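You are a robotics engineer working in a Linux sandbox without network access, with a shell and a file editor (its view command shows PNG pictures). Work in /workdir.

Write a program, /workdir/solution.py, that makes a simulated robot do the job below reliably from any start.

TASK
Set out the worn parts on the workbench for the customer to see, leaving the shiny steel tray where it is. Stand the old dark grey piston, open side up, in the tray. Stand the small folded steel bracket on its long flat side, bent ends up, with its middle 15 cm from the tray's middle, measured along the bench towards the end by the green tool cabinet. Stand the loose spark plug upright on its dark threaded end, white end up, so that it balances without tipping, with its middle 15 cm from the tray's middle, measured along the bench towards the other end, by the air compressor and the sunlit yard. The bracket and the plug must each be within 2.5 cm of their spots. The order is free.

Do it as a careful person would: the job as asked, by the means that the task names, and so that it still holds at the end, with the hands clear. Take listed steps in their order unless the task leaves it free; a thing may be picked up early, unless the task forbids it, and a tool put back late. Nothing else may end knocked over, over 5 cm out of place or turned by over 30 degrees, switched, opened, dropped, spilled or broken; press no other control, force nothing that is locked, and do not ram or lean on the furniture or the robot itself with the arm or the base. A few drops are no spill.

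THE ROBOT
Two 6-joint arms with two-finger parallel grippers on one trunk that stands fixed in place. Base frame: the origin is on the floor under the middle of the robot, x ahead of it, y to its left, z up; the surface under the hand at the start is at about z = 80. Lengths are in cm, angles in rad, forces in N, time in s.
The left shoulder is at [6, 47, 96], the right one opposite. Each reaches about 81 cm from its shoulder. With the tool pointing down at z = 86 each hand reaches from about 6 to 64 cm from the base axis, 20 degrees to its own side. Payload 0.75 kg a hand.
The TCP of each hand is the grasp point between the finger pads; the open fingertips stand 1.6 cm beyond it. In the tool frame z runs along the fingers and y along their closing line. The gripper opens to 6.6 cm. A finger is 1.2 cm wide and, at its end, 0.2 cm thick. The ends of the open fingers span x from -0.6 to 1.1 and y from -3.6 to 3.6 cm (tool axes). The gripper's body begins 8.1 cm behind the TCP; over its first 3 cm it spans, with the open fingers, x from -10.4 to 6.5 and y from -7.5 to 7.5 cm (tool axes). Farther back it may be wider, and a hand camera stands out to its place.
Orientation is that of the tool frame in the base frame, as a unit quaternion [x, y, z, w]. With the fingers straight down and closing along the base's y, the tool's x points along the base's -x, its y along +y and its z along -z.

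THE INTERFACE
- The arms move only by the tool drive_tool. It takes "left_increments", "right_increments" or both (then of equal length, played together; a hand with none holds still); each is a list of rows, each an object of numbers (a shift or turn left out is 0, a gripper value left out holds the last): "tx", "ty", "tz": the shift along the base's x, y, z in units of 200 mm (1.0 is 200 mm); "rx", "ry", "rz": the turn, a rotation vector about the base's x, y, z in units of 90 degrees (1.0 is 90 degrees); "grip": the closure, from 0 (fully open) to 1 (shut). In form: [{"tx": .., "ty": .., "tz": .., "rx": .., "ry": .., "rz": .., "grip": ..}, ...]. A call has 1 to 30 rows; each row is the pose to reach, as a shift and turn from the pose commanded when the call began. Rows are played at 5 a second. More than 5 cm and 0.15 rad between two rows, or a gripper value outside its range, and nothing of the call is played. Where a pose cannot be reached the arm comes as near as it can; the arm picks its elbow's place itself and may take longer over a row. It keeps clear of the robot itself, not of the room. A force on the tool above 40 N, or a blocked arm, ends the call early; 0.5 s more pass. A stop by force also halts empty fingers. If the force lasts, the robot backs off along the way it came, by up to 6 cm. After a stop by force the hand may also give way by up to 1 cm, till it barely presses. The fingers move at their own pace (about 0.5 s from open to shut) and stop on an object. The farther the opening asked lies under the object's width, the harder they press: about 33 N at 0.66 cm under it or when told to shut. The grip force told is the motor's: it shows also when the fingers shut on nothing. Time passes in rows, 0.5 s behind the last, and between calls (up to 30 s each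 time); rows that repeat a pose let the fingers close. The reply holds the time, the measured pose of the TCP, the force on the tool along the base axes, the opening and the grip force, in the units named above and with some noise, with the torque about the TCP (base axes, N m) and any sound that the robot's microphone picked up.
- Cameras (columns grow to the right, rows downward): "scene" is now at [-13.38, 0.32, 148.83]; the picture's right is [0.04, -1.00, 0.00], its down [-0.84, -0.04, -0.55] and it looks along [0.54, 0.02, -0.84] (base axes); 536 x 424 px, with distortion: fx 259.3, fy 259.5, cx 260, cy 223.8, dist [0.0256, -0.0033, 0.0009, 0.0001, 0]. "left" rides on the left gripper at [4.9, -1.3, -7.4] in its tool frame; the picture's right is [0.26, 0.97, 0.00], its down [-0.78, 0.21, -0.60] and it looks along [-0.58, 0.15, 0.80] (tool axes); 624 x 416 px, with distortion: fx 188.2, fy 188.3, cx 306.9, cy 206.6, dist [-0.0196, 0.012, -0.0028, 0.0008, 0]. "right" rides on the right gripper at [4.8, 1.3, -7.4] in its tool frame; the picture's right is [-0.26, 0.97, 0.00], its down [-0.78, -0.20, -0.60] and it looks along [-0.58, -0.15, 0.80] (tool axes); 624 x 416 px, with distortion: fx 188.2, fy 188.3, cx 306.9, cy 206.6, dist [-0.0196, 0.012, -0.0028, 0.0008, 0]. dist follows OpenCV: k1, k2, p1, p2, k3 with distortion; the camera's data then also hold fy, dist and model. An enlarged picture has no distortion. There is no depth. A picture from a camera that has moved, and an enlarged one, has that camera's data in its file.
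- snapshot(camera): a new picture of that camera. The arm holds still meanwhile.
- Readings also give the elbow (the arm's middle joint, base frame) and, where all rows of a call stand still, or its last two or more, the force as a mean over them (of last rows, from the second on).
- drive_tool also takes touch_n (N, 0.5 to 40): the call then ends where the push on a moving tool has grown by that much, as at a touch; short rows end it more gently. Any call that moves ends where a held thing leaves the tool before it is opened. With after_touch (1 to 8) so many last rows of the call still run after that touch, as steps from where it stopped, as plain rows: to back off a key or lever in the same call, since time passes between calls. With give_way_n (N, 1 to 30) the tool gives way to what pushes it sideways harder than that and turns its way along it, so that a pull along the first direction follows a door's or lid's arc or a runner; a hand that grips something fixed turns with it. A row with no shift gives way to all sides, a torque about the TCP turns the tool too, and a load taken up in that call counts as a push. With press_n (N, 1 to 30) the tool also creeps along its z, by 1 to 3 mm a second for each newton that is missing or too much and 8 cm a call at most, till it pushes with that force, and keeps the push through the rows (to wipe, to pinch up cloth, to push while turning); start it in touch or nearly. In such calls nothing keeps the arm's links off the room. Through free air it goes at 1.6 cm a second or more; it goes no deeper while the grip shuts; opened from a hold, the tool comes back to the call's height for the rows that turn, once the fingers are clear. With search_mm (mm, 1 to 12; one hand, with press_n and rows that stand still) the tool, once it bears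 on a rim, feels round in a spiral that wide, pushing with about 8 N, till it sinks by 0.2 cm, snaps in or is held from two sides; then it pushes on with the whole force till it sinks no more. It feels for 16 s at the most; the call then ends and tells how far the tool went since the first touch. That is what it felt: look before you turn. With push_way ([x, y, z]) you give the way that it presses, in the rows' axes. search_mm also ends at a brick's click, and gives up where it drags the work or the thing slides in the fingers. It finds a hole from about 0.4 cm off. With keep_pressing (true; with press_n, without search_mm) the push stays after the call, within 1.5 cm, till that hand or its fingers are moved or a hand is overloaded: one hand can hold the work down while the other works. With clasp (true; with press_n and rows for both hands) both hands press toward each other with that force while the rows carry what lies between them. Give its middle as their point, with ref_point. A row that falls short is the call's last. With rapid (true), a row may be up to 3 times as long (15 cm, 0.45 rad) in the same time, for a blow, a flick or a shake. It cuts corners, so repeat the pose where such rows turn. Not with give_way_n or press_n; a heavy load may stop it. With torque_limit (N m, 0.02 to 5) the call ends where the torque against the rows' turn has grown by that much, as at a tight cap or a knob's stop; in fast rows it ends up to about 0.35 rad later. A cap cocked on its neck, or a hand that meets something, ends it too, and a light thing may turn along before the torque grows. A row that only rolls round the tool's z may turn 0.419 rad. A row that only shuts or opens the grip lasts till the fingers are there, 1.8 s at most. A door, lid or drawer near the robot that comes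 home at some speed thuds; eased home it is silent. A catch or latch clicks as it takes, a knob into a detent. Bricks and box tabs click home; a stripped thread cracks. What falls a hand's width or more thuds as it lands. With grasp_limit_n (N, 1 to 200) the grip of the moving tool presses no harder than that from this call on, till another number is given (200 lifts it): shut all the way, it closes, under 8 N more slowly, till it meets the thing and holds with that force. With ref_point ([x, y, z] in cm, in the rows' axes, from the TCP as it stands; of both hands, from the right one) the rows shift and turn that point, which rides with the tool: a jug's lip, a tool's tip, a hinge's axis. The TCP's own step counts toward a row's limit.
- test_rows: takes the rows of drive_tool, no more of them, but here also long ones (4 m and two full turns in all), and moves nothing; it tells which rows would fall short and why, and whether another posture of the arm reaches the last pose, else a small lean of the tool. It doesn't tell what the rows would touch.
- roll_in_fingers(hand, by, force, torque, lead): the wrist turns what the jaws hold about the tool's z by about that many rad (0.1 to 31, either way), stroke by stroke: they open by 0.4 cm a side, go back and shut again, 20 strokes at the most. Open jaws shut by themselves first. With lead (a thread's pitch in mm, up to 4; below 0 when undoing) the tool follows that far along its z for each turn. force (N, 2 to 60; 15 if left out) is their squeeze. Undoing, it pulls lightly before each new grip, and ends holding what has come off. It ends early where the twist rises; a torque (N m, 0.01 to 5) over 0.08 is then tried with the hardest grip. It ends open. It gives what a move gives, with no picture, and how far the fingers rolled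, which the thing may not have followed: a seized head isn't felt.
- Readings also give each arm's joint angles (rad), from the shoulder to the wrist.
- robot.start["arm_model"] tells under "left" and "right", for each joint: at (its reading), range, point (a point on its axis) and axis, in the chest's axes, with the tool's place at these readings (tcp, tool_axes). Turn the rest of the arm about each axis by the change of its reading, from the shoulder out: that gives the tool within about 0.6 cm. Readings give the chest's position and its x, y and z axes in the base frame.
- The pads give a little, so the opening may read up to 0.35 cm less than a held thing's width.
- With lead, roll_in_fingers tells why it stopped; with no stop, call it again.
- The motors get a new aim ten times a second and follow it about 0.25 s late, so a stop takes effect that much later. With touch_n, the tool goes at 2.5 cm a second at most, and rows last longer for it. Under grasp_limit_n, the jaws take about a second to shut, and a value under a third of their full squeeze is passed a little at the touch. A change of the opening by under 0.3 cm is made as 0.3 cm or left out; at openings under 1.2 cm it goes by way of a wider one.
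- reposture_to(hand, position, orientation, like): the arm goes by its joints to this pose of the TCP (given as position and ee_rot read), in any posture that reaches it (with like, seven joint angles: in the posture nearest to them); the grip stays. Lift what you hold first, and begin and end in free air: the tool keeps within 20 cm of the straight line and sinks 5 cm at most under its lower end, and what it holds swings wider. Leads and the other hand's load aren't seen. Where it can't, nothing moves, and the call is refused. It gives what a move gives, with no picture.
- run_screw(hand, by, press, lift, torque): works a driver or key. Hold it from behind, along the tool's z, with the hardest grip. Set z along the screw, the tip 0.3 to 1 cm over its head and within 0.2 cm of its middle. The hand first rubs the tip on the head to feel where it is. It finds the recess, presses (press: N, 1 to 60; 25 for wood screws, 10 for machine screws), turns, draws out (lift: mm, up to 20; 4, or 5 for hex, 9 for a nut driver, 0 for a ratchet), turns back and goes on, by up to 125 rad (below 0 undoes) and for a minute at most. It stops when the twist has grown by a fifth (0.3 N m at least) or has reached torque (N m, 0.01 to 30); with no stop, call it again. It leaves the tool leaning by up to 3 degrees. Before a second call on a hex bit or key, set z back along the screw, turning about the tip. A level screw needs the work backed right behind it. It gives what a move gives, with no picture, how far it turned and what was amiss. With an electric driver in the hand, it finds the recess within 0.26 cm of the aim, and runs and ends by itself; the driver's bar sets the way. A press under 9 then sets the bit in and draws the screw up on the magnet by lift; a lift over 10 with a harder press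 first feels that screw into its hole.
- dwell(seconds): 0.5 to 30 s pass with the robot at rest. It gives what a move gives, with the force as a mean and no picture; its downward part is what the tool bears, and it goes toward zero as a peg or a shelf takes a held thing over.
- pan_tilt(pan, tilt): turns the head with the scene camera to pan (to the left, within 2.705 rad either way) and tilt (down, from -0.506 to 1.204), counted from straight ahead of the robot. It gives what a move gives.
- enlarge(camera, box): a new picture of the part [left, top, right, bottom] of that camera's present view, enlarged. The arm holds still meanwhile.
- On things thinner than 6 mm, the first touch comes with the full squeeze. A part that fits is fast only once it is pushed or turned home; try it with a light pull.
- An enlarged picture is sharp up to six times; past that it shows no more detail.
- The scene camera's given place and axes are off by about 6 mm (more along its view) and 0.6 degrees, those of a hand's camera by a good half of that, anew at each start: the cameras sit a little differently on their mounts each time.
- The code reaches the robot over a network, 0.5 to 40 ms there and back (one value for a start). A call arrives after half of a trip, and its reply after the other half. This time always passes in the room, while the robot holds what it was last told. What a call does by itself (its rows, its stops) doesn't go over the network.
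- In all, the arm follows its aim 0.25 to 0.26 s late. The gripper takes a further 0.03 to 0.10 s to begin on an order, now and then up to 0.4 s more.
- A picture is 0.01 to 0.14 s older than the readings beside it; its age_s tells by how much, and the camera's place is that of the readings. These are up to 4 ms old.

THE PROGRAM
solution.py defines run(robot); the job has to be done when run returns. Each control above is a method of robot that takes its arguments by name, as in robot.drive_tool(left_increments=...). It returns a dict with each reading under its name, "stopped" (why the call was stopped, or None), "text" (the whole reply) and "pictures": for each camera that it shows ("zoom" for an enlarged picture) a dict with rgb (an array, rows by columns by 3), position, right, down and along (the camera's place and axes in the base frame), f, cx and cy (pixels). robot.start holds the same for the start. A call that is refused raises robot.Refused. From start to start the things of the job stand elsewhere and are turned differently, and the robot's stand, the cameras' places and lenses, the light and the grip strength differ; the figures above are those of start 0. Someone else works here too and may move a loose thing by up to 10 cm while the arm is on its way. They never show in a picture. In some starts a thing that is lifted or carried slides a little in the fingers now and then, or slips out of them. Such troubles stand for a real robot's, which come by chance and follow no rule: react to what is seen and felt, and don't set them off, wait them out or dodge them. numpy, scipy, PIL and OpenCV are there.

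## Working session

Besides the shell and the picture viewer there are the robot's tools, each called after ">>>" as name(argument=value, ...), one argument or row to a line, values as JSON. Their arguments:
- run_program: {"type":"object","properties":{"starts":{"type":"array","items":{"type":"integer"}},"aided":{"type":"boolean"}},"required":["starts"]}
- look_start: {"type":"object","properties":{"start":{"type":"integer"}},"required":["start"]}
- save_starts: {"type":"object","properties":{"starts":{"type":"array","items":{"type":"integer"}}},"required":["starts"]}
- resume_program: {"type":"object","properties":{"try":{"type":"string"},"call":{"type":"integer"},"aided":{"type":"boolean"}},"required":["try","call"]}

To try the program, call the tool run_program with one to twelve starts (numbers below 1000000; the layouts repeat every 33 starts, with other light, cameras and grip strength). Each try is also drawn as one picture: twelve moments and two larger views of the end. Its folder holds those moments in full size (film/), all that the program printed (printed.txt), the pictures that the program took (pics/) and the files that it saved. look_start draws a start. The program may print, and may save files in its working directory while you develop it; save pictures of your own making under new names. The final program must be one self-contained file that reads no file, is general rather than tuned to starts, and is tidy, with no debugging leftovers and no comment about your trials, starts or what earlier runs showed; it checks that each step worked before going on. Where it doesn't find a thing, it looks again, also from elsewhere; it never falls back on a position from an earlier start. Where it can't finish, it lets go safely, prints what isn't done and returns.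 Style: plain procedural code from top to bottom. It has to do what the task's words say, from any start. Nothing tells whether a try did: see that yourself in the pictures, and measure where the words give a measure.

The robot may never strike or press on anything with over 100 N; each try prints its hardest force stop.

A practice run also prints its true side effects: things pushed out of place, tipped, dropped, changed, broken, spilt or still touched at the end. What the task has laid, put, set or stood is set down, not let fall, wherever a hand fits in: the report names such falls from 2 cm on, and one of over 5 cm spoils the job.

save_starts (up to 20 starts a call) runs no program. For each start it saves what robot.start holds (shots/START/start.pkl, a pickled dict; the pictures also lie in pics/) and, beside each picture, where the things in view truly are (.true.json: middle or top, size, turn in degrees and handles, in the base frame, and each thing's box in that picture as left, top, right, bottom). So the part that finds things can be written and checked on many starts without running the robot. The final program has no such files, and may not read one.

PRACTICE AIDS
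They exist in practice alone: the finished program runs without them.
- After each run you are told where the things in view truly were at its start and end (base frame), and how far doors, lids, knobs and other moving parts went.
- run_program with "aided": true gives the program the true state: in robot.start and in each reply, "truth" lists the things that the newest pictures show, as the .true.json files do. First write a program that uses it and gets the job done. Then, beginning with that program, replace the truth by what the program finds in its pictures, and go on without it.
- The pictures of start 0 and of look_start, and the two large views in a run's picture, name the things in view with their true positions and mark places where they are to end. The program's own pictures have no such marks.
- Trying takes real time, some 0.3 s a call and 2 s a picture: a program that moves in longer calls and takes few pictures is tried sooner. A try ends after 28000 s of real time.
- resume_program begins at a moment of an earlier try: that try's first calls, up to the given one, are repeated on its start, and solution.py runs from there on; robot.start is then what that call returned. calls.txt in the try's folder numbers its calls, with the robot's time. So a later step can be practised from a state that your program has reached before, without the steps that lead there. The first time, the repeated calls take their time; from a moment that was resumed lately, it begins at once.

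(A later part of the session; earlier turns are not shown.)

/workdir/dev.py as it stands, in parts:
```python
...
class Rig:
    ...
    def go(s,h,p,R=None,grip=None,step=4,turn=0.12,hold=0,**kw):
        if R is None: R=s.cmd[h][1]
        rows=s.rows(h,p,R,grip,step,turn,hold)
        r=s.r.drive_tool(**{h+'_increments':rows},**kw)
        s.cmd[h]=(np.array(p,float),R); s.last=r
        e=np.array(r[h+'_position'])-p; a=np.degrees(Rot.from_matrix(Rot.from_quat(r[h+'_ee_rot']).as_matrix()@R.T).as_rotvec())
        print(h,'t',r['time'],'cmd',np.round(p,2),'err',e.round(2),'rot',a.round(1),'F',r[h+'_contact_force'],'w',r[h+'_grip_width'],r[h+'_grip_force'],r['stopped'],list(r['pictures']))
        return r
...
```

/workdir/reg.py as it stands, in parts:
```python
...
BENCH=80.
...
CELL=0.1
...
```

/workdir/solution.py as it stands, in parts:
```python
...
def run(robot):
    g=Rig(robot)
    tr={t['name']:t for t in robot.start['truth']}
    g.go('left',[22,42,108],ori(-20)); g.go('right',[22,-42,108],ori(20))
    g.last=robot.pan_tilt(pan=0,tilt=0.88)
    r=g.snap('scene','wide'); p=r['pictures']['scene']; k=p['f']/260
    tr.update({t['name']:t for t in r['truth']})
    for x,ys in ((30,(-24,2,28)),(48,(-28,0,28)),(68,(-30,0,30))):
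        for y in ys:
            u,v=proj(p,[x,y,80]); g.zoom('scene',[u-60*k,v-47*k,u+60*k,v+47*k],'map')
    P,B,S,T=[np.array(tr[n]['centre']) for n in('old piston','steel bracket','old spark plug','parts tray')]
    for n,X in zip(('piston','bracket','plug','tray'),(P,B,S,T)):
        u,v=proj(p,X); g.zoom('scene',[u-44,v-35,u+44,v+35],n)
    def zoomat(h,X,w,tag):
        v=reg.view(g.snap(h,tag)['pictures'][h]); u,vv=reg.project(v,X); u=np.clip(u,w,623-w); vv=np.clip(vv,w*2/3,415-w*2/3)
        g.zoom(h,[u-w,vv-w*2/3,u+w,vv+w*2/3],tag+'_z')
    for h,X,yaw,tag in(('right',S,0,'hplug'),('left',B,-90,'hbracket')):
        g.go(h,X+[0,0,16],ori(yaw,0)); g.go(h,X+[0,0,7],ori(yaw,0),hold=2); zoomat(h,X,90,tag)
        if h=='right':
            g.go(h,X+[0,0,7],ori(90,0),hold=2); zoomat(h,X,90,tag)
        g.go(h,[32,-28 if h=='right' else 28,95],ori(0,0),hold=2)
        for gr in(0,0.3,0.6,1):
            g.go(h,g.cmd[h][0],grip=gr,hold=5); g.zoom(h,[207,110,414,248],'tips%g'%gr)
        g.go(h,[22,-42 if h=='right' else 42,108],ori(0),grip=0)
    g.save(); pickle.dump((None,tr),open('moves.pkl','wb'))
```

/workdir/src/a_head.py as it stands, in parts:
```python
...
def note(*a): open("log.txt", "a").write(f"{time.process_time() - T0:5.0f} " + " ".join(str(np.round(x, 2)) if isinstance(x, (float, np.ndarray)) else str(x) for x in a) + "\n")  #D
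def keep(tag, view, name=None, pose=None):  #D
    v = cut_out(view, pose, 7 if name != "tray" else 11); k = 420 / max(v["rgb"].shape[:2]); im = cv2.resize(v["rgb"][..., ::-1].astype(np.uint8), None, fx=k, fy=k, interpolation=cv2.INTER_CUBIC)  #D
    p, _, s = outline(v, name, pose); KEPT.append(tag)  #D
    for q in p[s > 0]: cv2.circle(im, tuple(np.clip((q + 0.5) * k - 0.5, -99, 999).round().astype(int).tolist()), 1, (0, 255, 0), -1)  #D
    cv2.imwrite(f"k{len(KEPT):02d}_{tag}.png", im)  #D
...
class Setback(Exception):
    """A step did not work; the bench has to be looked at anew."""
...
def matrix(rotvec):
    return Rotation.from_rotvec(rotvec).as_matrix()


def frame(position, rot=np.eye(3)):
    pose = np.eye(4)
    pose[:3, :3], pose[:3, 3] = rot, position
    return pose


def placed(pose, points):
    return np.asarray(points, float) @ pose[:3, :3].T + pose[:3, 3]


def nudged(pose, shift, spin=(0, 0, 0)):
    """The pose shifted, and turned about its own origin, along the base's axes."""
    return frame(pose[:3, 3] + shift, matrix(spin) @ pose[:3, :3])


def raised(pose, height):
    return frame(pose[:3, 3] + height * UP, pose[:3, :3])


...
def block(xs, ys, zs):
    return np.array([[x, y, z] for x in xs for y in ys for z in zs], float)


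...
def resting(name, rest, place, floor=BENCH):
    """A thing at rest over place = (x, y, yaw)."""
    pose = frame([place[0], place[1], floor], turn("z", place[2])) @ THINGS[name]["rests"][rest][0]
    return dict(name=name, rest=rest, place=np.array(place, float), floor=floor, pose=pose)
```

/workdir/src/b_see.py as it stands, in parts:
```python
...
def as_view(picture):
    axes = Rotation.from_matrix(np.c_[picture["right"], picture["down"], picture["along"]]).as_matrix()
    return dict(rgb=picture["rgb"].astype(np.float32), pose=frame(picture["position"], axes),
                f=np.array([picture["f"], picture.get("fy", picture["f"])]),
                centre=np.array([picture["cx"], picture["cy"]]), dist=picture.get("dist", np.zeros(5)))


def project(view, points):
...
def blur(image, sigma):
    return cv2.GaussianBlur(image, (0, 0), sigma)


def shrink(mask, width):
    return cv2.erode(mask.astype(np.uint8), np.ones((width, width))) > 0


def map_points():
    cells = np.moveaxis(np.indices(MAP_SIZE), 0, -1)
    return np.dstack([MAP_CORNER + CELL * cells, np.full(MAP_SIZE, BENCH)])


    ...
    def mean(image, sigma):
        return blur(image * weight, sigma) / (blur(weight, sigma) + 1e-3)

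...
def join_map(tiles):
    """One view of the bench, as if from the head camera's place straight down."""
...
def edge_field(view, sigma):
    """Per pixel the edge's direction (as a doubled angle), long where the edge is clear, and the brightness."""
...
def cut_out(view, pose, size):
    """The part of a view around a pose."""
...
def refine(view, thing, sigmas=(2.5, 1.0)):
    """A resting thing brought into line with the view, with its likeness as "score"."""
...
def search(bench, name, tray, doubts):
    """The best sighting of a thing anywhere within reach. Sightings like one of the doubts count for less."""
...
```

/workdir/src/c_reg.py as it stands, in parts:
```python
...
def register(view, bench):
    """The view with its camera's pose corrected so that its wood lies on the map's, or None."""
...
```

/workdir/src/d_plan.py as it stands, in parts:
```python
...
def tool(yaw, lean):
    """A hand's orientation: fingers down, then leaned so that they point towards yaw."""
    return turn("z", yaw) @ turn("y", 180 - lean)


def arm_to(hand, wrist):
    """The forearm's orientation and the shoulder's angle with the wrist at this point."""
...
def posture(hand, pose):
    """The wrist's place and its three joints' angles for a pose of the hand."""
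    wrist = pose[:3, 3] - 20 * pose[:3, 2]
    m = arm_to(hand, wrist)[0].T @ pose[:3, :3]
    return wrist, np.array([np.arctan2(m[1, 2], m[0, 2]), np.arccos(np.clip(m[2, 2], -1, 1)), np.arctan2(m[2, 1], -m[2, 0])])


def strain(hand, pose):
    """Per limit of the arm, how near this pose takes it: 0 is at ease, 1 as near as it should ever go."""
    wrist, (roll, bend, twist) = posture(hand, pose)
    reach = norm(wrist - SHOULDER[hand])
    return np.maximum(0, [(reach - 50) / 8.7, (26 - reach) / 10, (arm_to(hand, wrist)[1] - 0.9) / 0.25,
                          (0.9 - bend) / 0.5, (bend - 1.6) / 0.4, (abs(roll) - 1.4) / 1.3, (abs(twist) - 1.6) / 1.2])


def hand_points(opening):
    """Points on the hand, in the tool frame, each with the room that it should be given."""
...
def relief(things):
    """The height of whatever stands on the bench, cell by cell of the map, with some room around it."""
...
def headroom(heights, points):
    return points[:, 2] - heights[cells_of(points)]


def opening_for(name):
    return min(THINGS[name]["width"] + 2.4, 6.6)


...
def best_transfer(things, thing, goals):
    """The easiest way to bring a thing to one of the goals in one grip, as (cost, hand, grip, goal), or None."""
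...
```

```bash
cd /workdir && cat >> src/d_plan.py <<'E'


def route(hand, start, end, points, heights, clearance):
    """Poses from over start to over end that keep these points of the tool frame so far over everything."""
    (wrist, angles), (end_wrist, end_angles) = posture(hand, start), posture(hand, end)
    way = end[:3, 3] - start[:3, 3]
    count = 2 + int(max(norm(end_wrist - wrist) / 2, norm(way) / 2, np.abs(end_angles - angles).max() / 0.1))
    apart = np.maximum(np.abs(np.subtract.outer(range(count), range(count))) - 1, 0)
    heights = cv2.dilate(heights, cv2.getStructuringElement(cv2.MORPH_ELLIPSE, (27, 27)))
    routes = []
    for bulge in (0, 4, -4, 8, -8):
        poses = []
        for t in np.linspace(0, 1, count):
            point = wrist + t * (end_wrist - wrist) + bulge * np.sin(np.pi * t) * np.cross(UP, way) / (norm(way) + 1)
            rot = arm_to(hand, point)[0] @ Rotation.from_euler("ZYZ", angles + t * (end_angles - angles)).as_matrix()
            poses.append(frame(point + 20 * rot[:, 2], rot))
        lifts = np.array([max(clearance - headroom(heights, placed(pose, points)).min(), 0) for pose in poses])
        poses = [raised(pose, lift) for pose, lift in zip(poses, (lifts - apart).max(1))]
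        lowest = np.mean([placed(pose, points)[:, 2].min() for pose in poses])
        routes.append((lowest + 0.05 * abs(bulge) + 20 * max(1, *(strain(hand, pose).max() for pose in poses)), poses))
    return min(routes, key=lambda entry: entry[0])[1]
E
cat > src/e_move.py <<'E'


# ---------------------------------------------------------------- moving a hand

def read_pose(reply, hand):
    return frame(reply[hand + "_position"], Rotation.from_quat(reply[hand + "_ee_rot"]).as_matrix())


def new_arm(robot, hand):
    """What is known of an arm: "shift" and "twist" lead from its reading to its true pose, "eye" on to its camera."""
    read = read_pose(robot.start, hand)
    eye = inv(read) @ as_view(robot.start["pictures"][hand])["pose"]
    return dict(robot=robot, hand=hand, read=read, shift=np.zeros(3), twist=np.eye(3), given_eye=eye, eye=eye,
                calibrated=False, opening=robot.start[hand + "_grip_width"], load=None)


def where(arm):
    return frame(arm["read"][:3, 3] + arm["shift"], arm["read"][:3, :3] @ arm["twist"])


def drive(arm, gaps, **columns):
    """Move the hand through these gaps from where it is now."""
    hand, steps = arm["hand"], [np.zeros(6)]
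    for end in np.array(gaps, float):
        count = 1 + int(max(norm((end - steps[-1])[:3]) / 2.5, norm((end - steps[-1])[3:]) / 0.12))
        steps += list(np.linspace(steps[-1], end, count + 1)[1:])
    units = np.repeat([20, np.pi / 2], 3)
    rows = [dict(zip(("tx", "ty", "tz", "rx", "ry", "rz"), (step / units).tolist()), **columns) for step in steps[1:31]]
    reply = arm["robot"].drive_tool(**{hand + "_increments": rows})
    arm["read"], arm["opening"] = read_pose(reply, hand), reply[hand + "_grip_width"]
    note("   drive", hand[0], len(rows), deg(steps[-1]), "->", where(arm)[:3, 3], "w", arm["opening"], "F", reply[hand + "_contact_force"], "REACH" if "out of reach" in reply["text"] else "", reply["stopped"] or "", [l for l in reply["text"].split("\n") if "sound" in l or "hear" in l])  #D
    if arm["load"] and arm["opening"] < THINGS[arm["load"]]["width"] - 0.6:
        name, arm["load"] = arm["load"], None
        raise Setback(f"the {name} slipped out of the fingers")
    if reply["stopped"]:
        raise Setback(f"the {hand} arm was stopped: {reply['stopped']}")


def set_fingers(arm, opening):
    drive(arm, np.zeros((5, 6)), grip=1 - opening / 6.6)


def settle(arm, target, tolerance):
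    """Work the hand up to a pose: its soft joints stop short, so what is left is asked for again."""
    for _ in range(14):
        off = gap(where(arm), target)
        if norm(off[3:]) < 0.1 * tolerance:
            if norm(off[:3]) < tolerance:
                break
            off[3:] = 0
        drive(arm, [off])
    note("  settle", _, deg(gap(where(arm), target)))  #D
    if norm(gap(where(arm), target)[:3]) > tolerance + 0.5:
        raise Setback(f"the {arm['hand']} hand did not get where it should")


def locate(arm, bench):
    """Take a picture with the hand, learn its true pose from the wood, and return that view (None if it fails)."""
    view = as_view(arm["robot"].snapshot(camera=arm["hand"])["pictures"][arm["hand"]])
    arm["read"] = view["pose"] @ inv(arm["given_eye"])
    for guess in (where(arm), arm["read"], nudged(where(arm), 0, (0.05, 0, 0)), nudged(where(arm), 0, (0, 0.05, 0))):
        found = register(dict(view, pose=guess @ arm["eye"]), bench)
        if found:
            true = found["pose"] @ inv(arm["eye"])
            note("  locate", found["agreed"], "change", deg(gap(where(arm), true)))  #D
            arm["shift"], arm["twist"] = true[:3, 3] - arm["read"][:3, 3], arm["read"][:3, :3].T @ true[:3, :3]
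            return found
        note("  locate FAILED")  #D
    return None


def travel(arm, bench, end, clearance, load=np.zeros((0, 3))):
    """Take the hand, with these points of a load, to a pose over end."""
    points = np.vstack([hand_points(arm["opening"])[0], load])
    others = [thing for thing in bench["things"].values() if thing["name"] != arm["load"]]
    poses = route(arm["hand"], where(arm), end, points, relief(others), clearance)
    note(" travel", arm["hand"], len(poses), poses[0][:3, 3], poses[-1][:3, 3])  #D
    settle(arm, poses[0], 0.8)
    stride = 3 if arm["load"] else 6
    for i in range(1, len(poses), stride):
        drive(arm, [gap(where(arm), pose) for pose in poses[i:i + stride]])
        note("   off", deg(gap(where(arm), poses[i:i + stride][-1])))  #D
        if arm["load"] and i % (2 * stride) > stride:
            locate(arm, bench)
    settle(arm, poses[-1], 0.8)


def park(arm, bench, spread=42):
    side = np.sign(SHOULDER[arm["hand"]][1])
    pose = frame([22, side * spread, 108], tool(-20 * side, 0))
    if norm(gap(where(arm), pose)[:3]) > 3:
        travel(arm, bench, pose, 5)


def bare_spots(bench, radius, near):
    """Points of the bench with bare wood all around, the nearest first."""
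    bare = cv2.morphologyEx(bench["wood"].astype(np.uint8), cv2.MORPH_CLOSE, np.ones((9, 9)))
    room = CELL * cv2.distanceTransform(bare, cv2.DIST_L2, 3)
    return sorted(map_points()[::30, ::30][room[::30, ::30] > radius], key=lambda spot: norm(spot[:2] - near))


def calibrate(arm, bench):
    """Find where the hand's camera truly sits, from the corners of the open fingertips against bare wood."""
    hand, tips = arm["hand"], block([0.89], (-3.3, 3.3), [1.5])
    for spot in bare_spots(bench, 7, [36, 0.6 * SHOULDER[hand][1]])[:12:4]:
        travel(arm, bench, frame(spot + [-2, 0, 8], tool(0, 0)), 5)
        view = as_view(arm["robot"].enlarge(camera=hand, box=[190, 100, 430, 260])["pictures"]["zoom"])
        light = np.log(blur(view["rgb"], 1.0).mean(2) + 6)
        dark = (light < np.mean(np.percentile(light, (5, 60)))).astype(np.uint8)
        dark = cv2.dilate(cv2.morphologyEx(dark, cv2.MORPH_OPEN, np.ones((9, 9))), np.ones((11, 11))) & dark
        pixels, corners = np.argwhere(dark)[:, ::-1], []
        for expected in project(dict(view, pose=arm["given_eye"]), tips):
            near = np.vstack([pixels[norm(pixels - expected, axis=1) < 60], expected + [0, 99]])
            corners.append(near[(near @ [0.7 * np.sign(view["centre"][0] - expected[0]), -1]).argmax()])
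        solved = least_squares(lambda x: (project(dict(view, pose=nudged(arm["given_eye"], x)), tips) - corners).ravel(), np.zeros(3))
        note(" calibrate", hand, solved.x, solved.fun)  #D
        if np.abs(solved.fun).max() < 4 and np.abs(solved.x).max() < 1.2:
            arm["eye"], arm["calibrated"] = nudged(arm["given_eye"], solved.x), True
            return
    raise Setback(f"the {hand} hand's camera did not make out its fingertips")
E
cat > src/f_job.py <<'E'


# ---------------------------------------------------------------- looking over the bench

def enlarged(robot, wide, point, half_width):
    """The head camera's close view of a point; half_width is the tangent of half its angle."""
    half, size = half_width * wide["f"] * [1, 0.79], np.array(wide["rgb"].shape[1::-1])
    middle = np.clip(project(wide, point), half, size - half - 1)
    box = np.r_[middle - half, middle + half].astype(int).tolist()
    return as_view(robot.enlarge(camera="scene", box=box)["pictures"]["zoom"])


def bench_direction(bench):
    """The way along the bench to its left end, from the run of the grain."""
    field, wood = edge_field(bench, 1.0), shrink(bench["wood"], 9)
    angle = 0.5 * np.arctan2(field[1][wood].sum(), -field[0][wood].sum())
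    return np.array([-np.sin(angle), np.cos(angle)])


def survey(robot, expected, doubts):
    """Map the bench and find the things on it, first where they are expected."""
    robot.pan_tilt(pan=0, tilt=0.88)
    wide = as_view(robot.snapshot(camera="scene")["pictures"]["scene"])
    bench = join_map([enlarged(robot, wide, [x, y, BENCH], 0.23) for x in (30, 48, 68) for y in (-27, 0, 27)])
    bench.update(wide=wide, things={})
    for name in THINGS:
        thing = refine(bench, expected[name], (4, 2, 1)) if name in expected else None
        note(" expected", name, thing and (thing["rest"], thing["place"], round(thing["score"], 2)))  #D
        if not thing or thing["score"] < LIKE + 0.05:
            thing = search(bench, name, bench["things"].get("tray"), doubts)
        if thing:
            bench["things"][name] = thing
            keep("survey_" + name, bench, name, thing["pose"])  #D
    note("survey", {n: (t["rest"], t["place"].round(2).tolist(), round(t["score"], 2)) for n, t in bench["things"].items()}, bench_direction(bench))  #D
    return bench


def goal_spots(bench):
    middle, along = bench["things"]["tray"]["place"][:2], bench_direction(bench)
    return {"piston": middle, "bracket": middle + SPACING * along, "plug": middle - SPACING * along}


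def unfinished(bench):
    """The parts that are not seen standing on their spots."""
    things = bench["things"]
    if "tray" not in things:
        return ["piston", "bracket", "plug"]
    return [name for name, spot in goal_spots(bench).items()
            if name not in things or things[name]["rest"] != "upright" or norm(things[name]["place"][:2] - spot) > 1.8]


# ---------------------------------------------------------------- taking a part up and setting it down

def plan_for(bench, name):
    """The best way to the part's spot; failing that, a way to lay it where there is one."""
    things = bench["things"]
    thing, spot = things[name], goal_spots(bench)[name]
    sight = (spot - bench["pose"][:2, 3]) / norm(spot - bench["pose"][:2, 3])

    def view_cost(pose):
        return 2 * (1 - abs(pose[:2, 1] @ sight)) if name == "plug" else 0

    floor = TRAY_FLOOR if name == "piston" else BENCH
    goals = [dict(resting(name, "upright", (*spot, yaw), floor), cost=view_cost) for yaw in range(0, 360, 15)]
    plan = best_transfer(things, thing, goals)
    if plan:
        return plan
    for stop in bare_spots(bench, 6, [36, 0.8 * spot[1]])[:12]:
        rests = [resting(name, thing["rest"], (*stop[:2], yaw)) for yaw in range(0, 360, 30)]
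        onward = [(rest, best_transfer(things, rest, goals[::2])) for rest in rests]
        plan = best_transfer(things, thing, [dict(rest, cost=lambda _, cost=way[0]: cost) for rest, way in onward if way])
        if plan:
            return plan
    return None


def take(arm, bench, name, grip, doubts):
    """Come down over a part, following it in the hand's camera, and close on it. Returns the grip as it came out."""
    thing = bench["things"][name]
    travel(arm, bench, thing["pose"] @ grip, 4)
    set_fingers(arm, opening_for(name))
    top = placed(thing["pose"], np.vstack(THINGS[name]["solids"]))[:, 2].max() - thing["floor"]
    for height in (top + 1, 1.2, None):
        view = locate(arm, bench)
        if not view:
            raise Setback("the hand could not tell where it is")
        seen = refine(view, thing)
        note("  seen", name, seen["place"] - thing["place"], seen["score"])  #D
        keep("take_" + name, view, name, seen["pose"])  #D
        if height is None:
            break
        if seen["score"] < LIKE - 0.1:
            doubts.append(bench["things"].pop(name))
            raise Setback(f"the {name} is not where it was seen")
        if THINGS[name]["rests"][thing["rest"]][1] == 360:
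            seen = resting(name, thing["rest"], (*seen["place"][:2], thing["place"][2]), thing["floor"])
        thing = seen
        settle(arm, raised(thing["pose"] @ grip, height), 0.2)
    settle(arm, thing["pose"] @ grip, 0.13)
    grip = inv(thing["pose"]) @ where(arm)
    set_fingers(arm, 0)
    if abs(arm["opening"] - THINGS[name]["width"]) > 0.6:
        raise Setback(f"the fingers did not close on the {name}")
    arm["load"] = name
    return grip


def measure_grip(arm, bench, grip):
    """How the plug truly sits in the fingers, from the hand's camera and the head's."""
    near = locate(arm, bench)
    if not near:
        raise Setback("the hand could not tell where it is")
    hand_pose = where(arm)
    guess, hold = hand_pose @ inv(grip), frame(THINGS["plug"]["hold"])
    far = dict(enlarged(arm["robot"], bench["wide"], placed(guess, [0, 0, 3.3]), 0.1), level=bench["level"])
    fits = []
    for swing in (0, -0.2, 0.2):
        def pose_of(x, swing=swing):
            return nudged(guess @ hold, x[:3], swing * hand_pose[:3, 1] + [x[3], x[4], 0]) @ inv(hold)

        x, scores = fit([cut_out(near, guess, 14), far], "plug", pose_of, [0.3, 0.3, 0.3, 0.08, 0.08], (5, 2.5, 1.2))
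        fits.append((sum(scores), min(scores), pose_of(x)))
        note("  measure", x[:3], np.degrees(x[3:]), np.array(scores))  #D
    _, score, pose = max(fits, key=lambda entry: entry[0])
    keep("near", near, "plug", pose); keep("far", far, "plug", pose)  #D
    note("  plug at", pose[:3, 3], "tilt", np.degrees(pose[:2, 2]))  #D
    if score < 0.25:
        raise Setback("the plug could not be made out in the fingers")
    return inv(pose) @ hand_pose


def upright_over(arm, grip, goal):
    """The hand's pose that stands the held plug on the goal, turned no more than it must be."""
    held = where(arm) @ inv(grip)
    axis = np.cross(held[:3, 2], UP)
    return frame(goal["pose"][:3, 3], matrix(axis * np.arcsin(norm(axis)) / (norm(axis) + 1e-9)) @ held[:3, :3]) @ grip


def lower(arm, target):
    """Let the hand down in small steps until its load bears on the floor, which is expected at the target."""
    pressed = 0
    while where(arm)[2, 3] > target[2, 3] - 1.5:
        height = where(arm)[2, 3]
        step = np.clip(height - target[2, 3], 0.2, 0.5)
        drive(arm, [[0, 0, -step, 0, 0, 0]])
        sunk = height - where(arm)[2, 3]
        pressed = 0 if sunk > 0.5 * step else pressed + step - sunk
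        if pressed > (0.25 if height < target[2, 3] + 0.3 else 3):
            break
    note("  lowered", deg(gap(where(arm), target)))  #D


def put(arm, bench, name, grip, goal, doubts):
    """Carry the held part to the goal, set it down there and let go."""
    target = goal["pose"] @ grip
    travel(arm, bench, target, 2.5, placed(inv(grip), np.vstack(THINGS[name]["solids"])))
    if name == "plug" and goal["rest"] == "upright":
        for height in (1.5, 0.8, 0.6, 0.6, 0.6):
            grip = measure_grip(arm, bench, grip)
            target = upright_over(arm, grip, goal)
            off = gap(where(arm), target)
            if norm(off[3:]) < 0.03 and norm(off[:3]) < 1.2:
                break
            settle(arm, raised(target, height), 0.2)
    else:
        for height in (2, 1):
            locate(arm, bench)
            settle(arm, raised(target, height), 0.25)
    lower(arm, target)
    if name == "plug" and goal["rest"] == "upright": measure_grip(arm, bench, grip)  #D
    arm["load"] = None
    set_fingers(arm, 6.6)
    bench["things"][name] = goal


def let_go(arm, bench):
    """Set down whatever the hand holds, right there, and open it."""
    try:
        if arm["load"]:
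            lower(arm, raised(where(arm), BENCH - where(arm)[2, 3]))
    except Setback as setback:
        print(setback)
    arm["load"] = None
    set_fingers(arm, 6.6)


# ---------------------------------------------------------------- the job

def run(robot):
    arms = {hand: new_arm(robot, hand) for hand in SHOULDER}
    bench, doubts, todo = dict(things={}), [], ["piston", "bracket", "plug"]
    for _ in range(14):
        try:
            for arm in arms.values():
                if arm["load"] or arm["opening"] < 6:
                    let_go(arm, bench)
                park(arm, bench)
            bench = survey(robot, bench["things"], doubts)
            todo = unfinished(bench)
            if not todo:
                return
            plans = ((name, plan_for(bench, name)) for name in todo if {name, "tray"} <= set(bench["things"]))
            name, (_, hand, grip, goal) = next(((name, plan) for name, plan in plans if plan), (None, [None] * 4))
            if not name:
                raise Setback("no part that is left can be found and reached")
            note("PLAN", name, hand, goal["rest"], goal["place"], "lean", np.degrees(np.arccos(-(bench["things"][name]["pose"] @ grip)[2, 2])), np.degrees(np.arccos(-(goal["pose"] @ grip)[2, 2])))  #D
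            if not arms[hand]["calibrated"]:
                calibrate(arms[hand], bench)
            grip = take(arms[hand], bench, name, grip, doubts)
            put(arms[hand], bench, name, grip, goal, doubts)
        except Setback as setback:
            print(setback)
            note("SETBACK", setback)  #D
    print("Not done:", ", ".join(todo))
E
cat > build.py <<'E'
import glob,sys
src=''.join(open(f).read() for f in sorted(glob.glob('/workdir/src/*.py')))
if 'final' in sys.argv:
    src=''.join(l for l in src.splitlines(True) if not l.rstrip().endswith('#D'))
compile(src,'solution.py','exec'); open('/workdir/solution.py','w').write(src); print(src.count('\n'),'lines')
E
python build.py
```

```text
839 lines
```

>>> run_program(
  starts=[0,7],
)

```text
start 0: the program ran to its end; ended at 336 s after 339 calls; force stops 0; side effects: none; picture: runs/008_start0/film.png
truly, at the start (base frame, cm): old piston middle [38.7, 0.6, 81.8], turned 66.0 degrees; bolt dish top [51.2, -12.9, 80.4], turned -90.0 degrees; steel bracket middle [27.9, 10.2, 81.0], turned -90.0 degrees; workbench top [73.0, 12.5, 80.0], turned -90.0 degrees; old spark plug middle [36.4, -18.0, 80.8], turned -90.0 degrees; parts tray middle [51.2, -12.9, 81.2], turned -90.0 degrees; right bench drawer middle [38.9, -12.5, 67.0], slid to 0.0 (shut 0.0, open 34.0); left bench drawer middle [38.9, 40.5, 67.0], slid to 0.0 (shut 0.0, open 34.0)
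truly, at the end (base frame, cm): old piston middle [51.2, -13.5, 82.2], turned 42.0 degrees; bolt dish top [51.2, -12.9, 80.4], turned -90.0 degrees; steel bracket middle [51.3, 1.9, 81.0], turned -45.0 degrees; workbench top [73.0, 12.5, 80.0], turned -90.0 degrees; old spark plug middle [50.9, -28.0, 83.3], turned 58.0 degrees; left bench drawer middle [38.9, 40.5, 67.0], slid to 0.0 (shut 0.0, open 34.0)
truly, parts that move: right bench drawer slides from 0 (shut) to 340 (open) mm: 0 at the start, 0 to 0 on the way, 0 at the end; left bench drawer slides from 0 (shut) to 340 (open) mm: 0 at the start, 0 to 0 on the way, 0 at the end
no part that is left can be found and reached
no part that is left can be found and reached
no part that is left can be found and reached
no part that is left can be found and reached
no part that is left can be found and reached
no part that is left can be found and reached
no part that is left can be found and reached
no part that is left can be found and reached
no part that is left can be found and reached
no part that is left can be found and reached
no part that is left can be found and reached
Not done: plug

start 7: the program ran to its end; ended at 414 s after 420 calls; force stops 0; side effects: none; picture: runs/008_start7/film.png
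truly, at the start (base frame, cm): old piston middle [47.0, -11.9, 81.8], turned -153.0 degrees; bolt dish top [61.5, -9.5, 80.4], turned -90.0 degrees; steel bracket middle [36.4, 8.3, 81.0], turned -90.0 degrees; workbench top [73.0, 7.5, 80.0], turned -90.0 degrees; old spark plug middle [36.4, -23.0, 80.8], turned -90.0 degrees; parts tray middle [61.5, -9.5, 81.2], turned -90.0 degrees; right bench drawer middle [38.9, -17.5, 67.0], slid to 0.0 (shut 0.0, open 34.0); left bench drawer middle [38.9, 35.5, 67.0], slid to 0.0 (shut 0.0, open 34.0); scouring pad middle [80.0, -30.0, 81.0]
truly, at the end (base frame, cm): old piston middle [47.3, -19.7, 81.8], turned -152.0 degrees; bolt dish top [61.5, -9.5, 80.4], turned -90.0 degrees; steel bracket middle [36.4, 8.3, 81.0], turned -90.0 degrees; workbench top [73.0, 7.5, 80.0], turned -90.0 degrees; old spark plug middle [36.4, -23.0, 80.8], turned -90.0 degrees; parts tray middle [61.5, -9.5, 81.2], turned -90.0 degrees; right bench drawer middle [38.9, -17.5, 67.0], slid to 0.0 (shut 0.0, open 34.0); scouring pad middle [80.0, -30.0, 81.0]; new air filter middle [86.0, -15.0, 81.0], turned -82.0 degrees; wire brush middle [76.0, -49.0, 82.0], turned -88.0 degrees
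truly, parts that move: right bench drawer slides from 0 (shut) to 340 (open) mm: 0 at the start, 0 to 0 on the way, 0 at the end; left bench drawer slides from 0 (shut) to 340 (open) mm: 0 at the start, 0 to 0 on the way, 0 at the end
the hand could not tell where it is
the piston is not where it was seen
the hand could not tell where it is
the hand could not tell where it is
the hand could not tell where it is
the hand could not tell where it is
the hand could not tell where it is
the hand could not tell where it is
the hand could not tell where it is
the hand could not tell where it is
the hand could not tell where it is
the hand could not tell where it is
the hand could not tell where it is
the hand could not tell where it is
Not done: piston, bracket, plug
```

```bash
cd /workdir && grep -v "   drive" runs/008_start0/log.txt | cut -c1-260 | head -120
```

```text
    0  travel left 19 [33.98 10.09 98.63] [ 22.  42. 108.]
    0   settle 0 [ 0.  0.  0. -0. -0.  0.]
    0    off [-0.24  0.43  0.07 -0.17 -0.24 -0.36]
    0    off [ 0.02 -0.11 -0.54  1.    0.04  0.22]
    0    off [-0.03 -0.02 -0.33  0.17  0.32  0.17]
    0   settle 0 [-0.03 -0.02 -0.33  0.17  0.32  0.17]
    0  travel right 13 [ 34.93 -23.09 108.11] [ 22. -42. 108.]
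    0   settle 0 [-0.  0.  0. -0.  0. -0.]
    0    off [-0.29 -0.29  0.04 -0.41  0.04 -0.02]
    0    off [ 0.02  0.14 -0.46 -0.34 -0.06 -0.04]
    0   settle 0 [ 0.02  0.14 -0.46 -0.34 -0.06 -0.04]
    2  expected tray None
    7 search tray [('u', [52.3, -13.5, 90.6], np.float64(0.27)), ('u', [67.2, 38.7, 87.1], np.float64(0.25)), ('u', [67.4, 45.9, 102.6], np.float64(0.28)), ('u', [69.6, 33.6, 1.9], np.float64(0.31)), ('u', [49.8, -11.2, 1.0], np.float64(0.71)), ('u', [49.8, -1
    7  expected piston None
   11 search piston [('u', [37.4, 2.0, 19.8], np.float64(0.76)), ('l', [58.9, 45.7, 97.1], np.float64(0.47)), ('l', [65.0, 43.1, 20.7], np.float64(0.47)), ('l', [79.0, 21.6, 105.1], np.float64(0.54)), ('l', [61.5, 40.7, 288.8], np.float64(0.48)), ('l', [36.7, 
   11  expected bracket None
   20 search bracket [('u', [49.8, -17.0, -0.9], np.float64(0.41)), ('u', [53.4, -8.0, 87.0], np.float64(0.4)), ('u', [50.3, -17.0, 176.9], np.float64(0.43)), ('u', [79.1, -38.1, 270.0], np.float64(0.42)), ('u', [51.1, -17.1, 175.2], np.float64(0.44)), ('u', [
   20  expected plug None
   31 search plug [('l', [50.6, -17.9, 161.6], np.float64(0.38)), ('l', [65.3, 46.0, 79.9], np.float64(0.4)), ('l', [67.8, 40.5, 4.0], np.float64(0.43)), ('l', [70.0, 42.6, 11.3], np.float64(0.42)), ('l', [68.5, 41.5, 5.3], np.float64(0.43)), ('l', [65.9, 39.8
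   31 survey {'tray': ('upright', [49.79, -11.19, 1.0], np.float64(0.71)), 'piston': ('upright', [37.43, 2.0, 19.8], np.float64(0.76)), 'bracket': ('upright', [26.59, 11.45, 90.49], np.float64(0.74)), 'plug': ('lying', [35.31, -16.47, 0.46], np.float64(0.66))}
   32 PLAN piston right upright [ 49.79 -11.19   0.  ] lean 20.0 20.0
   32  travel right 15 [ 21.98 -42.14 108.46] [ 33. -27.  88.]
   32   settle 0 [-0.  0. -0. -0.  0. -0.]
   32    off [ 0.45  0.3  -0.45 -0.39  0.42 -0.08]
   32    off [ 0.28  0.24  0.54  1.06 -0.76 -0.18]
   32    off [-0.06  0.18  0.   -0.11 -0.    0.23]
   32   settle 0 [-0.06  0.18  0.   -0.11 -0.    0.23]
   32  calibrate right [-0.34 -0.32  0.66] [ 0.25  1.   -0.22 -0.9 ]
   32  travel right 17 [ 33.06 -27.18  88.  ] [37.72  2.16 89.45]
   32   settle 0 [ 0.  0.  0.  0. -0. -0.]
   32    off [-0.19 -0.08  0.04 -0.57 -0.04  0.45]
   32    off [ 0.01 -0.    0.29  0.21  0.22 -0.19]
   32    off [ 0.2  -0.13  0.17  0.52 -0.41 -0.31]
   32   settle 0 [ 0.2  -0.13  0.17  0.52 -0.41 -0.31]
   33   locate (300, 338) change [-1.37  1.75 -0.    2.71  0.69 -1.19]
   33   seen piston [ 0.04  0.01 -0.53] 0.69
   33   settle 7 [-0.02 -0.02  0.14 -0.44 -0.    0.16]
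   34   locate (222, 250) change [ 0.04  0.07  0.08  0.09 -0.1  -0.14]
   34   seen piston [ 0.02 -0.    4.53] 0.71
   34   settle 2 [ 0.02 -0.01 -0.   -0.81  0.27  0.23]
   34   locate (101, 134) change [-0.01 -0.15 -0.02  0.02 -0.02 -0.03]
   34   seen piston [-0.01 -0.04  1.98] 0.78
   34   settle 13 [-0.17 -0.09 -0.2  -0.05  0.04 -0.34]
   35  travel right 11 [37.9   2.35 85.52] [ 50.31 -11.1   88.04]
   35   settle 1 [ 0.03  0.06  0.57  0.42 -0.23  0.05]
   35    off [-0.22 -0.66 -1.34 -1.26  0.97  0.06]
   35    off [ 0.37  0.24 -0.12  0.49 -0.45 -0.29]
   35   locate (132, 153) change [-0.08  0.39 -0.18 -0.18  0.18  0.34]
   35    off [-0.09  0.01 -1.26 -0.92  1.01 -0.17]
   35    off [-0.    0.05  0.13  0.12 -0.23  0.25]
   36   locate (153, 158) change [-0.07 -0.2   0.29  0.09  0.07 -0.13]
   36   settle 0 [ 0.14  0.25 -0.15  0.05 -0.24  0.46]
   36   locate (149, 154) change [ 0.25  0.04 -0.15  0.11 -0.11 -0.15]
   37   settle 5 [ 0.04  0.03 -0.03  0.   -0.07  0.66]
   37   locate (96, 107) change [-0.02 -0.08  0.02  0.    0.09 -0.07]
   37   settle 7 [-0.06 -0.01 -0.17  0.13 -0.26  0.76]
   37   lowered [-0.44 -0.41 -0.08 -0.89  0.8   0.57]
   37  travel right 26 [ 50.81 -10.63  90.9 ] [ 22. -42. 108.]
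   37   settle 2 [-0.16 -0.1   0.04  1.74 -2.62  0.32]
   37    off [-0.4  -0.49 -1.62 -1.2   0.93  0.06]
   37    off [-0.19  0.04 -0.67  0.05  0.12  0.12]
   37    off [-0.15 -0.02 -0.52 -0.6   0.37  0.14]
   37    off [ 0.33  0.17  0.26  0.03 -0.57 -0.06]
   37    off [-0.03  0.05  0.01  0.2  -0.1   0.08]
   37   settle 0 [-0.03  0.05  0.01  0.2  -0.1   0.08]
   38  expected tray ('upright', array([ 49.79, -11.2 ,   0.91]), np.float64(0.71))
   38  expected piston ('upright', array([ 49.93, -11.85,  -0.02]), np.float64(0.82))
   38  expected bracket ('upright', array([26.62, 11.45, 90.94]), np.float64(0.76))
   39  expected plug ('lying', array([ 35.31, -16.47,   0.48]), np.float64(0.65))
   39 survey {'tray': ('upright', [49.79, -11.2, 0.91], np.float64(0.71)), 'piston': ('upright', [49.93, -11.85, -0.02], np.float64(0.82)), 'bracket': ('upright', [26.62, 11.45, 90.94], np.float64(0.76)), 'plug': ('lying', [35.31, -16.47, 0.48], np.float64(0.6
   39 PLAN bracket left upright [ 49.66   3.8  135.  ] lean 10.0 10.0
   39  travel left 15 [ 22.03  42.02 108.33] [33. 27. 88.]
   39   settle 0 [ 0.  0.  0. -0. -0. -0.]
   39    off [ 0.32 -0.34 -0.27  0.11  0.14 -0.18]
   39    off [ 0.4  -0.39  0.4  -0.36 -0.61  0.29]
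   39    off [-0.01  0.02  0.02 -0.11 -0.   -0.23]
   39   settle 0 [-0.01  0.02  0.02 -0.11 -0.   -0.23]
   39  calibrate left [-0.09 -0.06  0.09] [-0.31  1.26  0.35 -1.41]
   39  travel left 15 [33.01 26.98 87.98] [26.57 14.4  85.75]
   39   settle 0 [ 0.  0.  0. -0. -0. -0.]
   39    off [-0.41  0.09  0.67 -0.36 -0.72 -0.48]
   39    off [ 0.09 -0.26 -0.53  0.54 -0.55  0.07]
   39    off [ 0.02  0.06 -0.01  0.31 -0.15  0.14]
   39   settle 0 [ 0.02  0.06 -0.01  0.31 -0.15  0.14]
   40   locate (198, 222) change [-1.43  0.32  0.27 -3.3  -0.08 -0.44]
   40   seen bracket [ 0.09 -0.02  0.17] 0.57
   40   settle 2 [-0.11  0.09 -0.02  0.6   0.28  0.  ]
   40   locate (172, 209) change [-0.05  0.03 -0.07 -0.05  0.27 -0.18]
   41   seen bracket [-0.01  0.06  0.08] 0.49
   41   settle 2 [-0.06 -0.05  0.11  0.89  0.24  0.08]
   41   locate (130, 163) change [ 0.1  -0.04  0.06  0.14 -0.06  0.12]
   41   seen bracket [ 0.03 -0.19 -0.64] 0.54
   41   settle 5 [-0.   -0.01  0.11 -0.54 -0.36  0.08]
   41  travel left 13 [26.72 14.43 84.34] [47.56  5.9  84.45]
   41   settle 2 [ 0.    0.09 -0.03 -1.21 -0.75  0.04]
   41    off [ 0.04  0.38 -1.23  1.45  1.53  0.82]
   41    off [ 0.    0.03  0.01 -0.34  0.03 -0.08]
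   42   locate (168, 195) change [-0.3   0.32 -0.06 -0.62  1.39 -0.83]
   42    off [-0.01  0.06  0.16  0.11 -0.01 -0.06]
   42    off [-0.08  0.08  0.17 -0.38 -0.09 -0.  ]
   43   locate (172, 218) change [-0.08  0.43  0.11 -0.33  1.47 -0.7 ]
   43   settle 0 [ 0.04 -0.37  0.06 -0.09 -1.69  0.72]
   43   locate (166, 209) change [ 0.16 -0.04 -0.12  0.13 -0.01  0.26]
   43   settle 7 [-0.01  0.07 -0.05 -0.41 -0.09 -0.3 ]
   44   locate (164, 203) change [ 0.04 -0.04  0.08  0.06  0.15  0.08]
   44   settle 2 [-0.04  0.1  -0.12  0.01  0.05 -0.25]
   44   lowered [-0.14  0.17  0.    0.47  0.61 -0.19]
   44  travel left 27 [48.89  6.87 88.69] [ 22.  42. 108.]
   44   settle 3 [ 0.11 -0.14  0.76 -1.48 -2.75  0.5 ]
   44    off [-0.22  0.21 -1.02  0.73  0.58  0.26]
   44    off [-0.35  0.19 -0.73  0.22  0.9  -0.09]
   44    off [-0.1   0.08 -0.54  0.57  0.26 -0.06]
   44    off [ 0.   -0.03 -0.27  0.05  0.37  0.28]
   44    off [ 0.13 -0.12  0.19 -0.09 -0.48  0.15]
   44   settle 0 [ 0.13 -0.12  0.19 -0.09 -0.48  0.15]
   45  expected tray ('upright', array([ 49.8 , -11.2 ,   0.94]), np.float64(0.71))
   45  expected piston ('upright', array([ 49.93, -11.86,   0.06]), np.float64(0.82))
   45  expected bracket ('upright', array([ 49.84,   3.49, 135.12]), np.float64(0.65))
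   46  expected plug ('lying', array([ 35.31, -16.47,   0.49]), np.float64(0.65))
   46 survey {'tray': ('upright', [49.8, -11.2, 0.94], np.float64(0.71)), 'piston': ('upright', [49.93, -11.86, 0.06], np.float64(0.82)), 'bracket': ('upright', [49.84, 3.49, 135.12], np.float64(0.65)), 'plug': ('lying', [35.31, -16.47, 0.49], np.float64(0.65)
```

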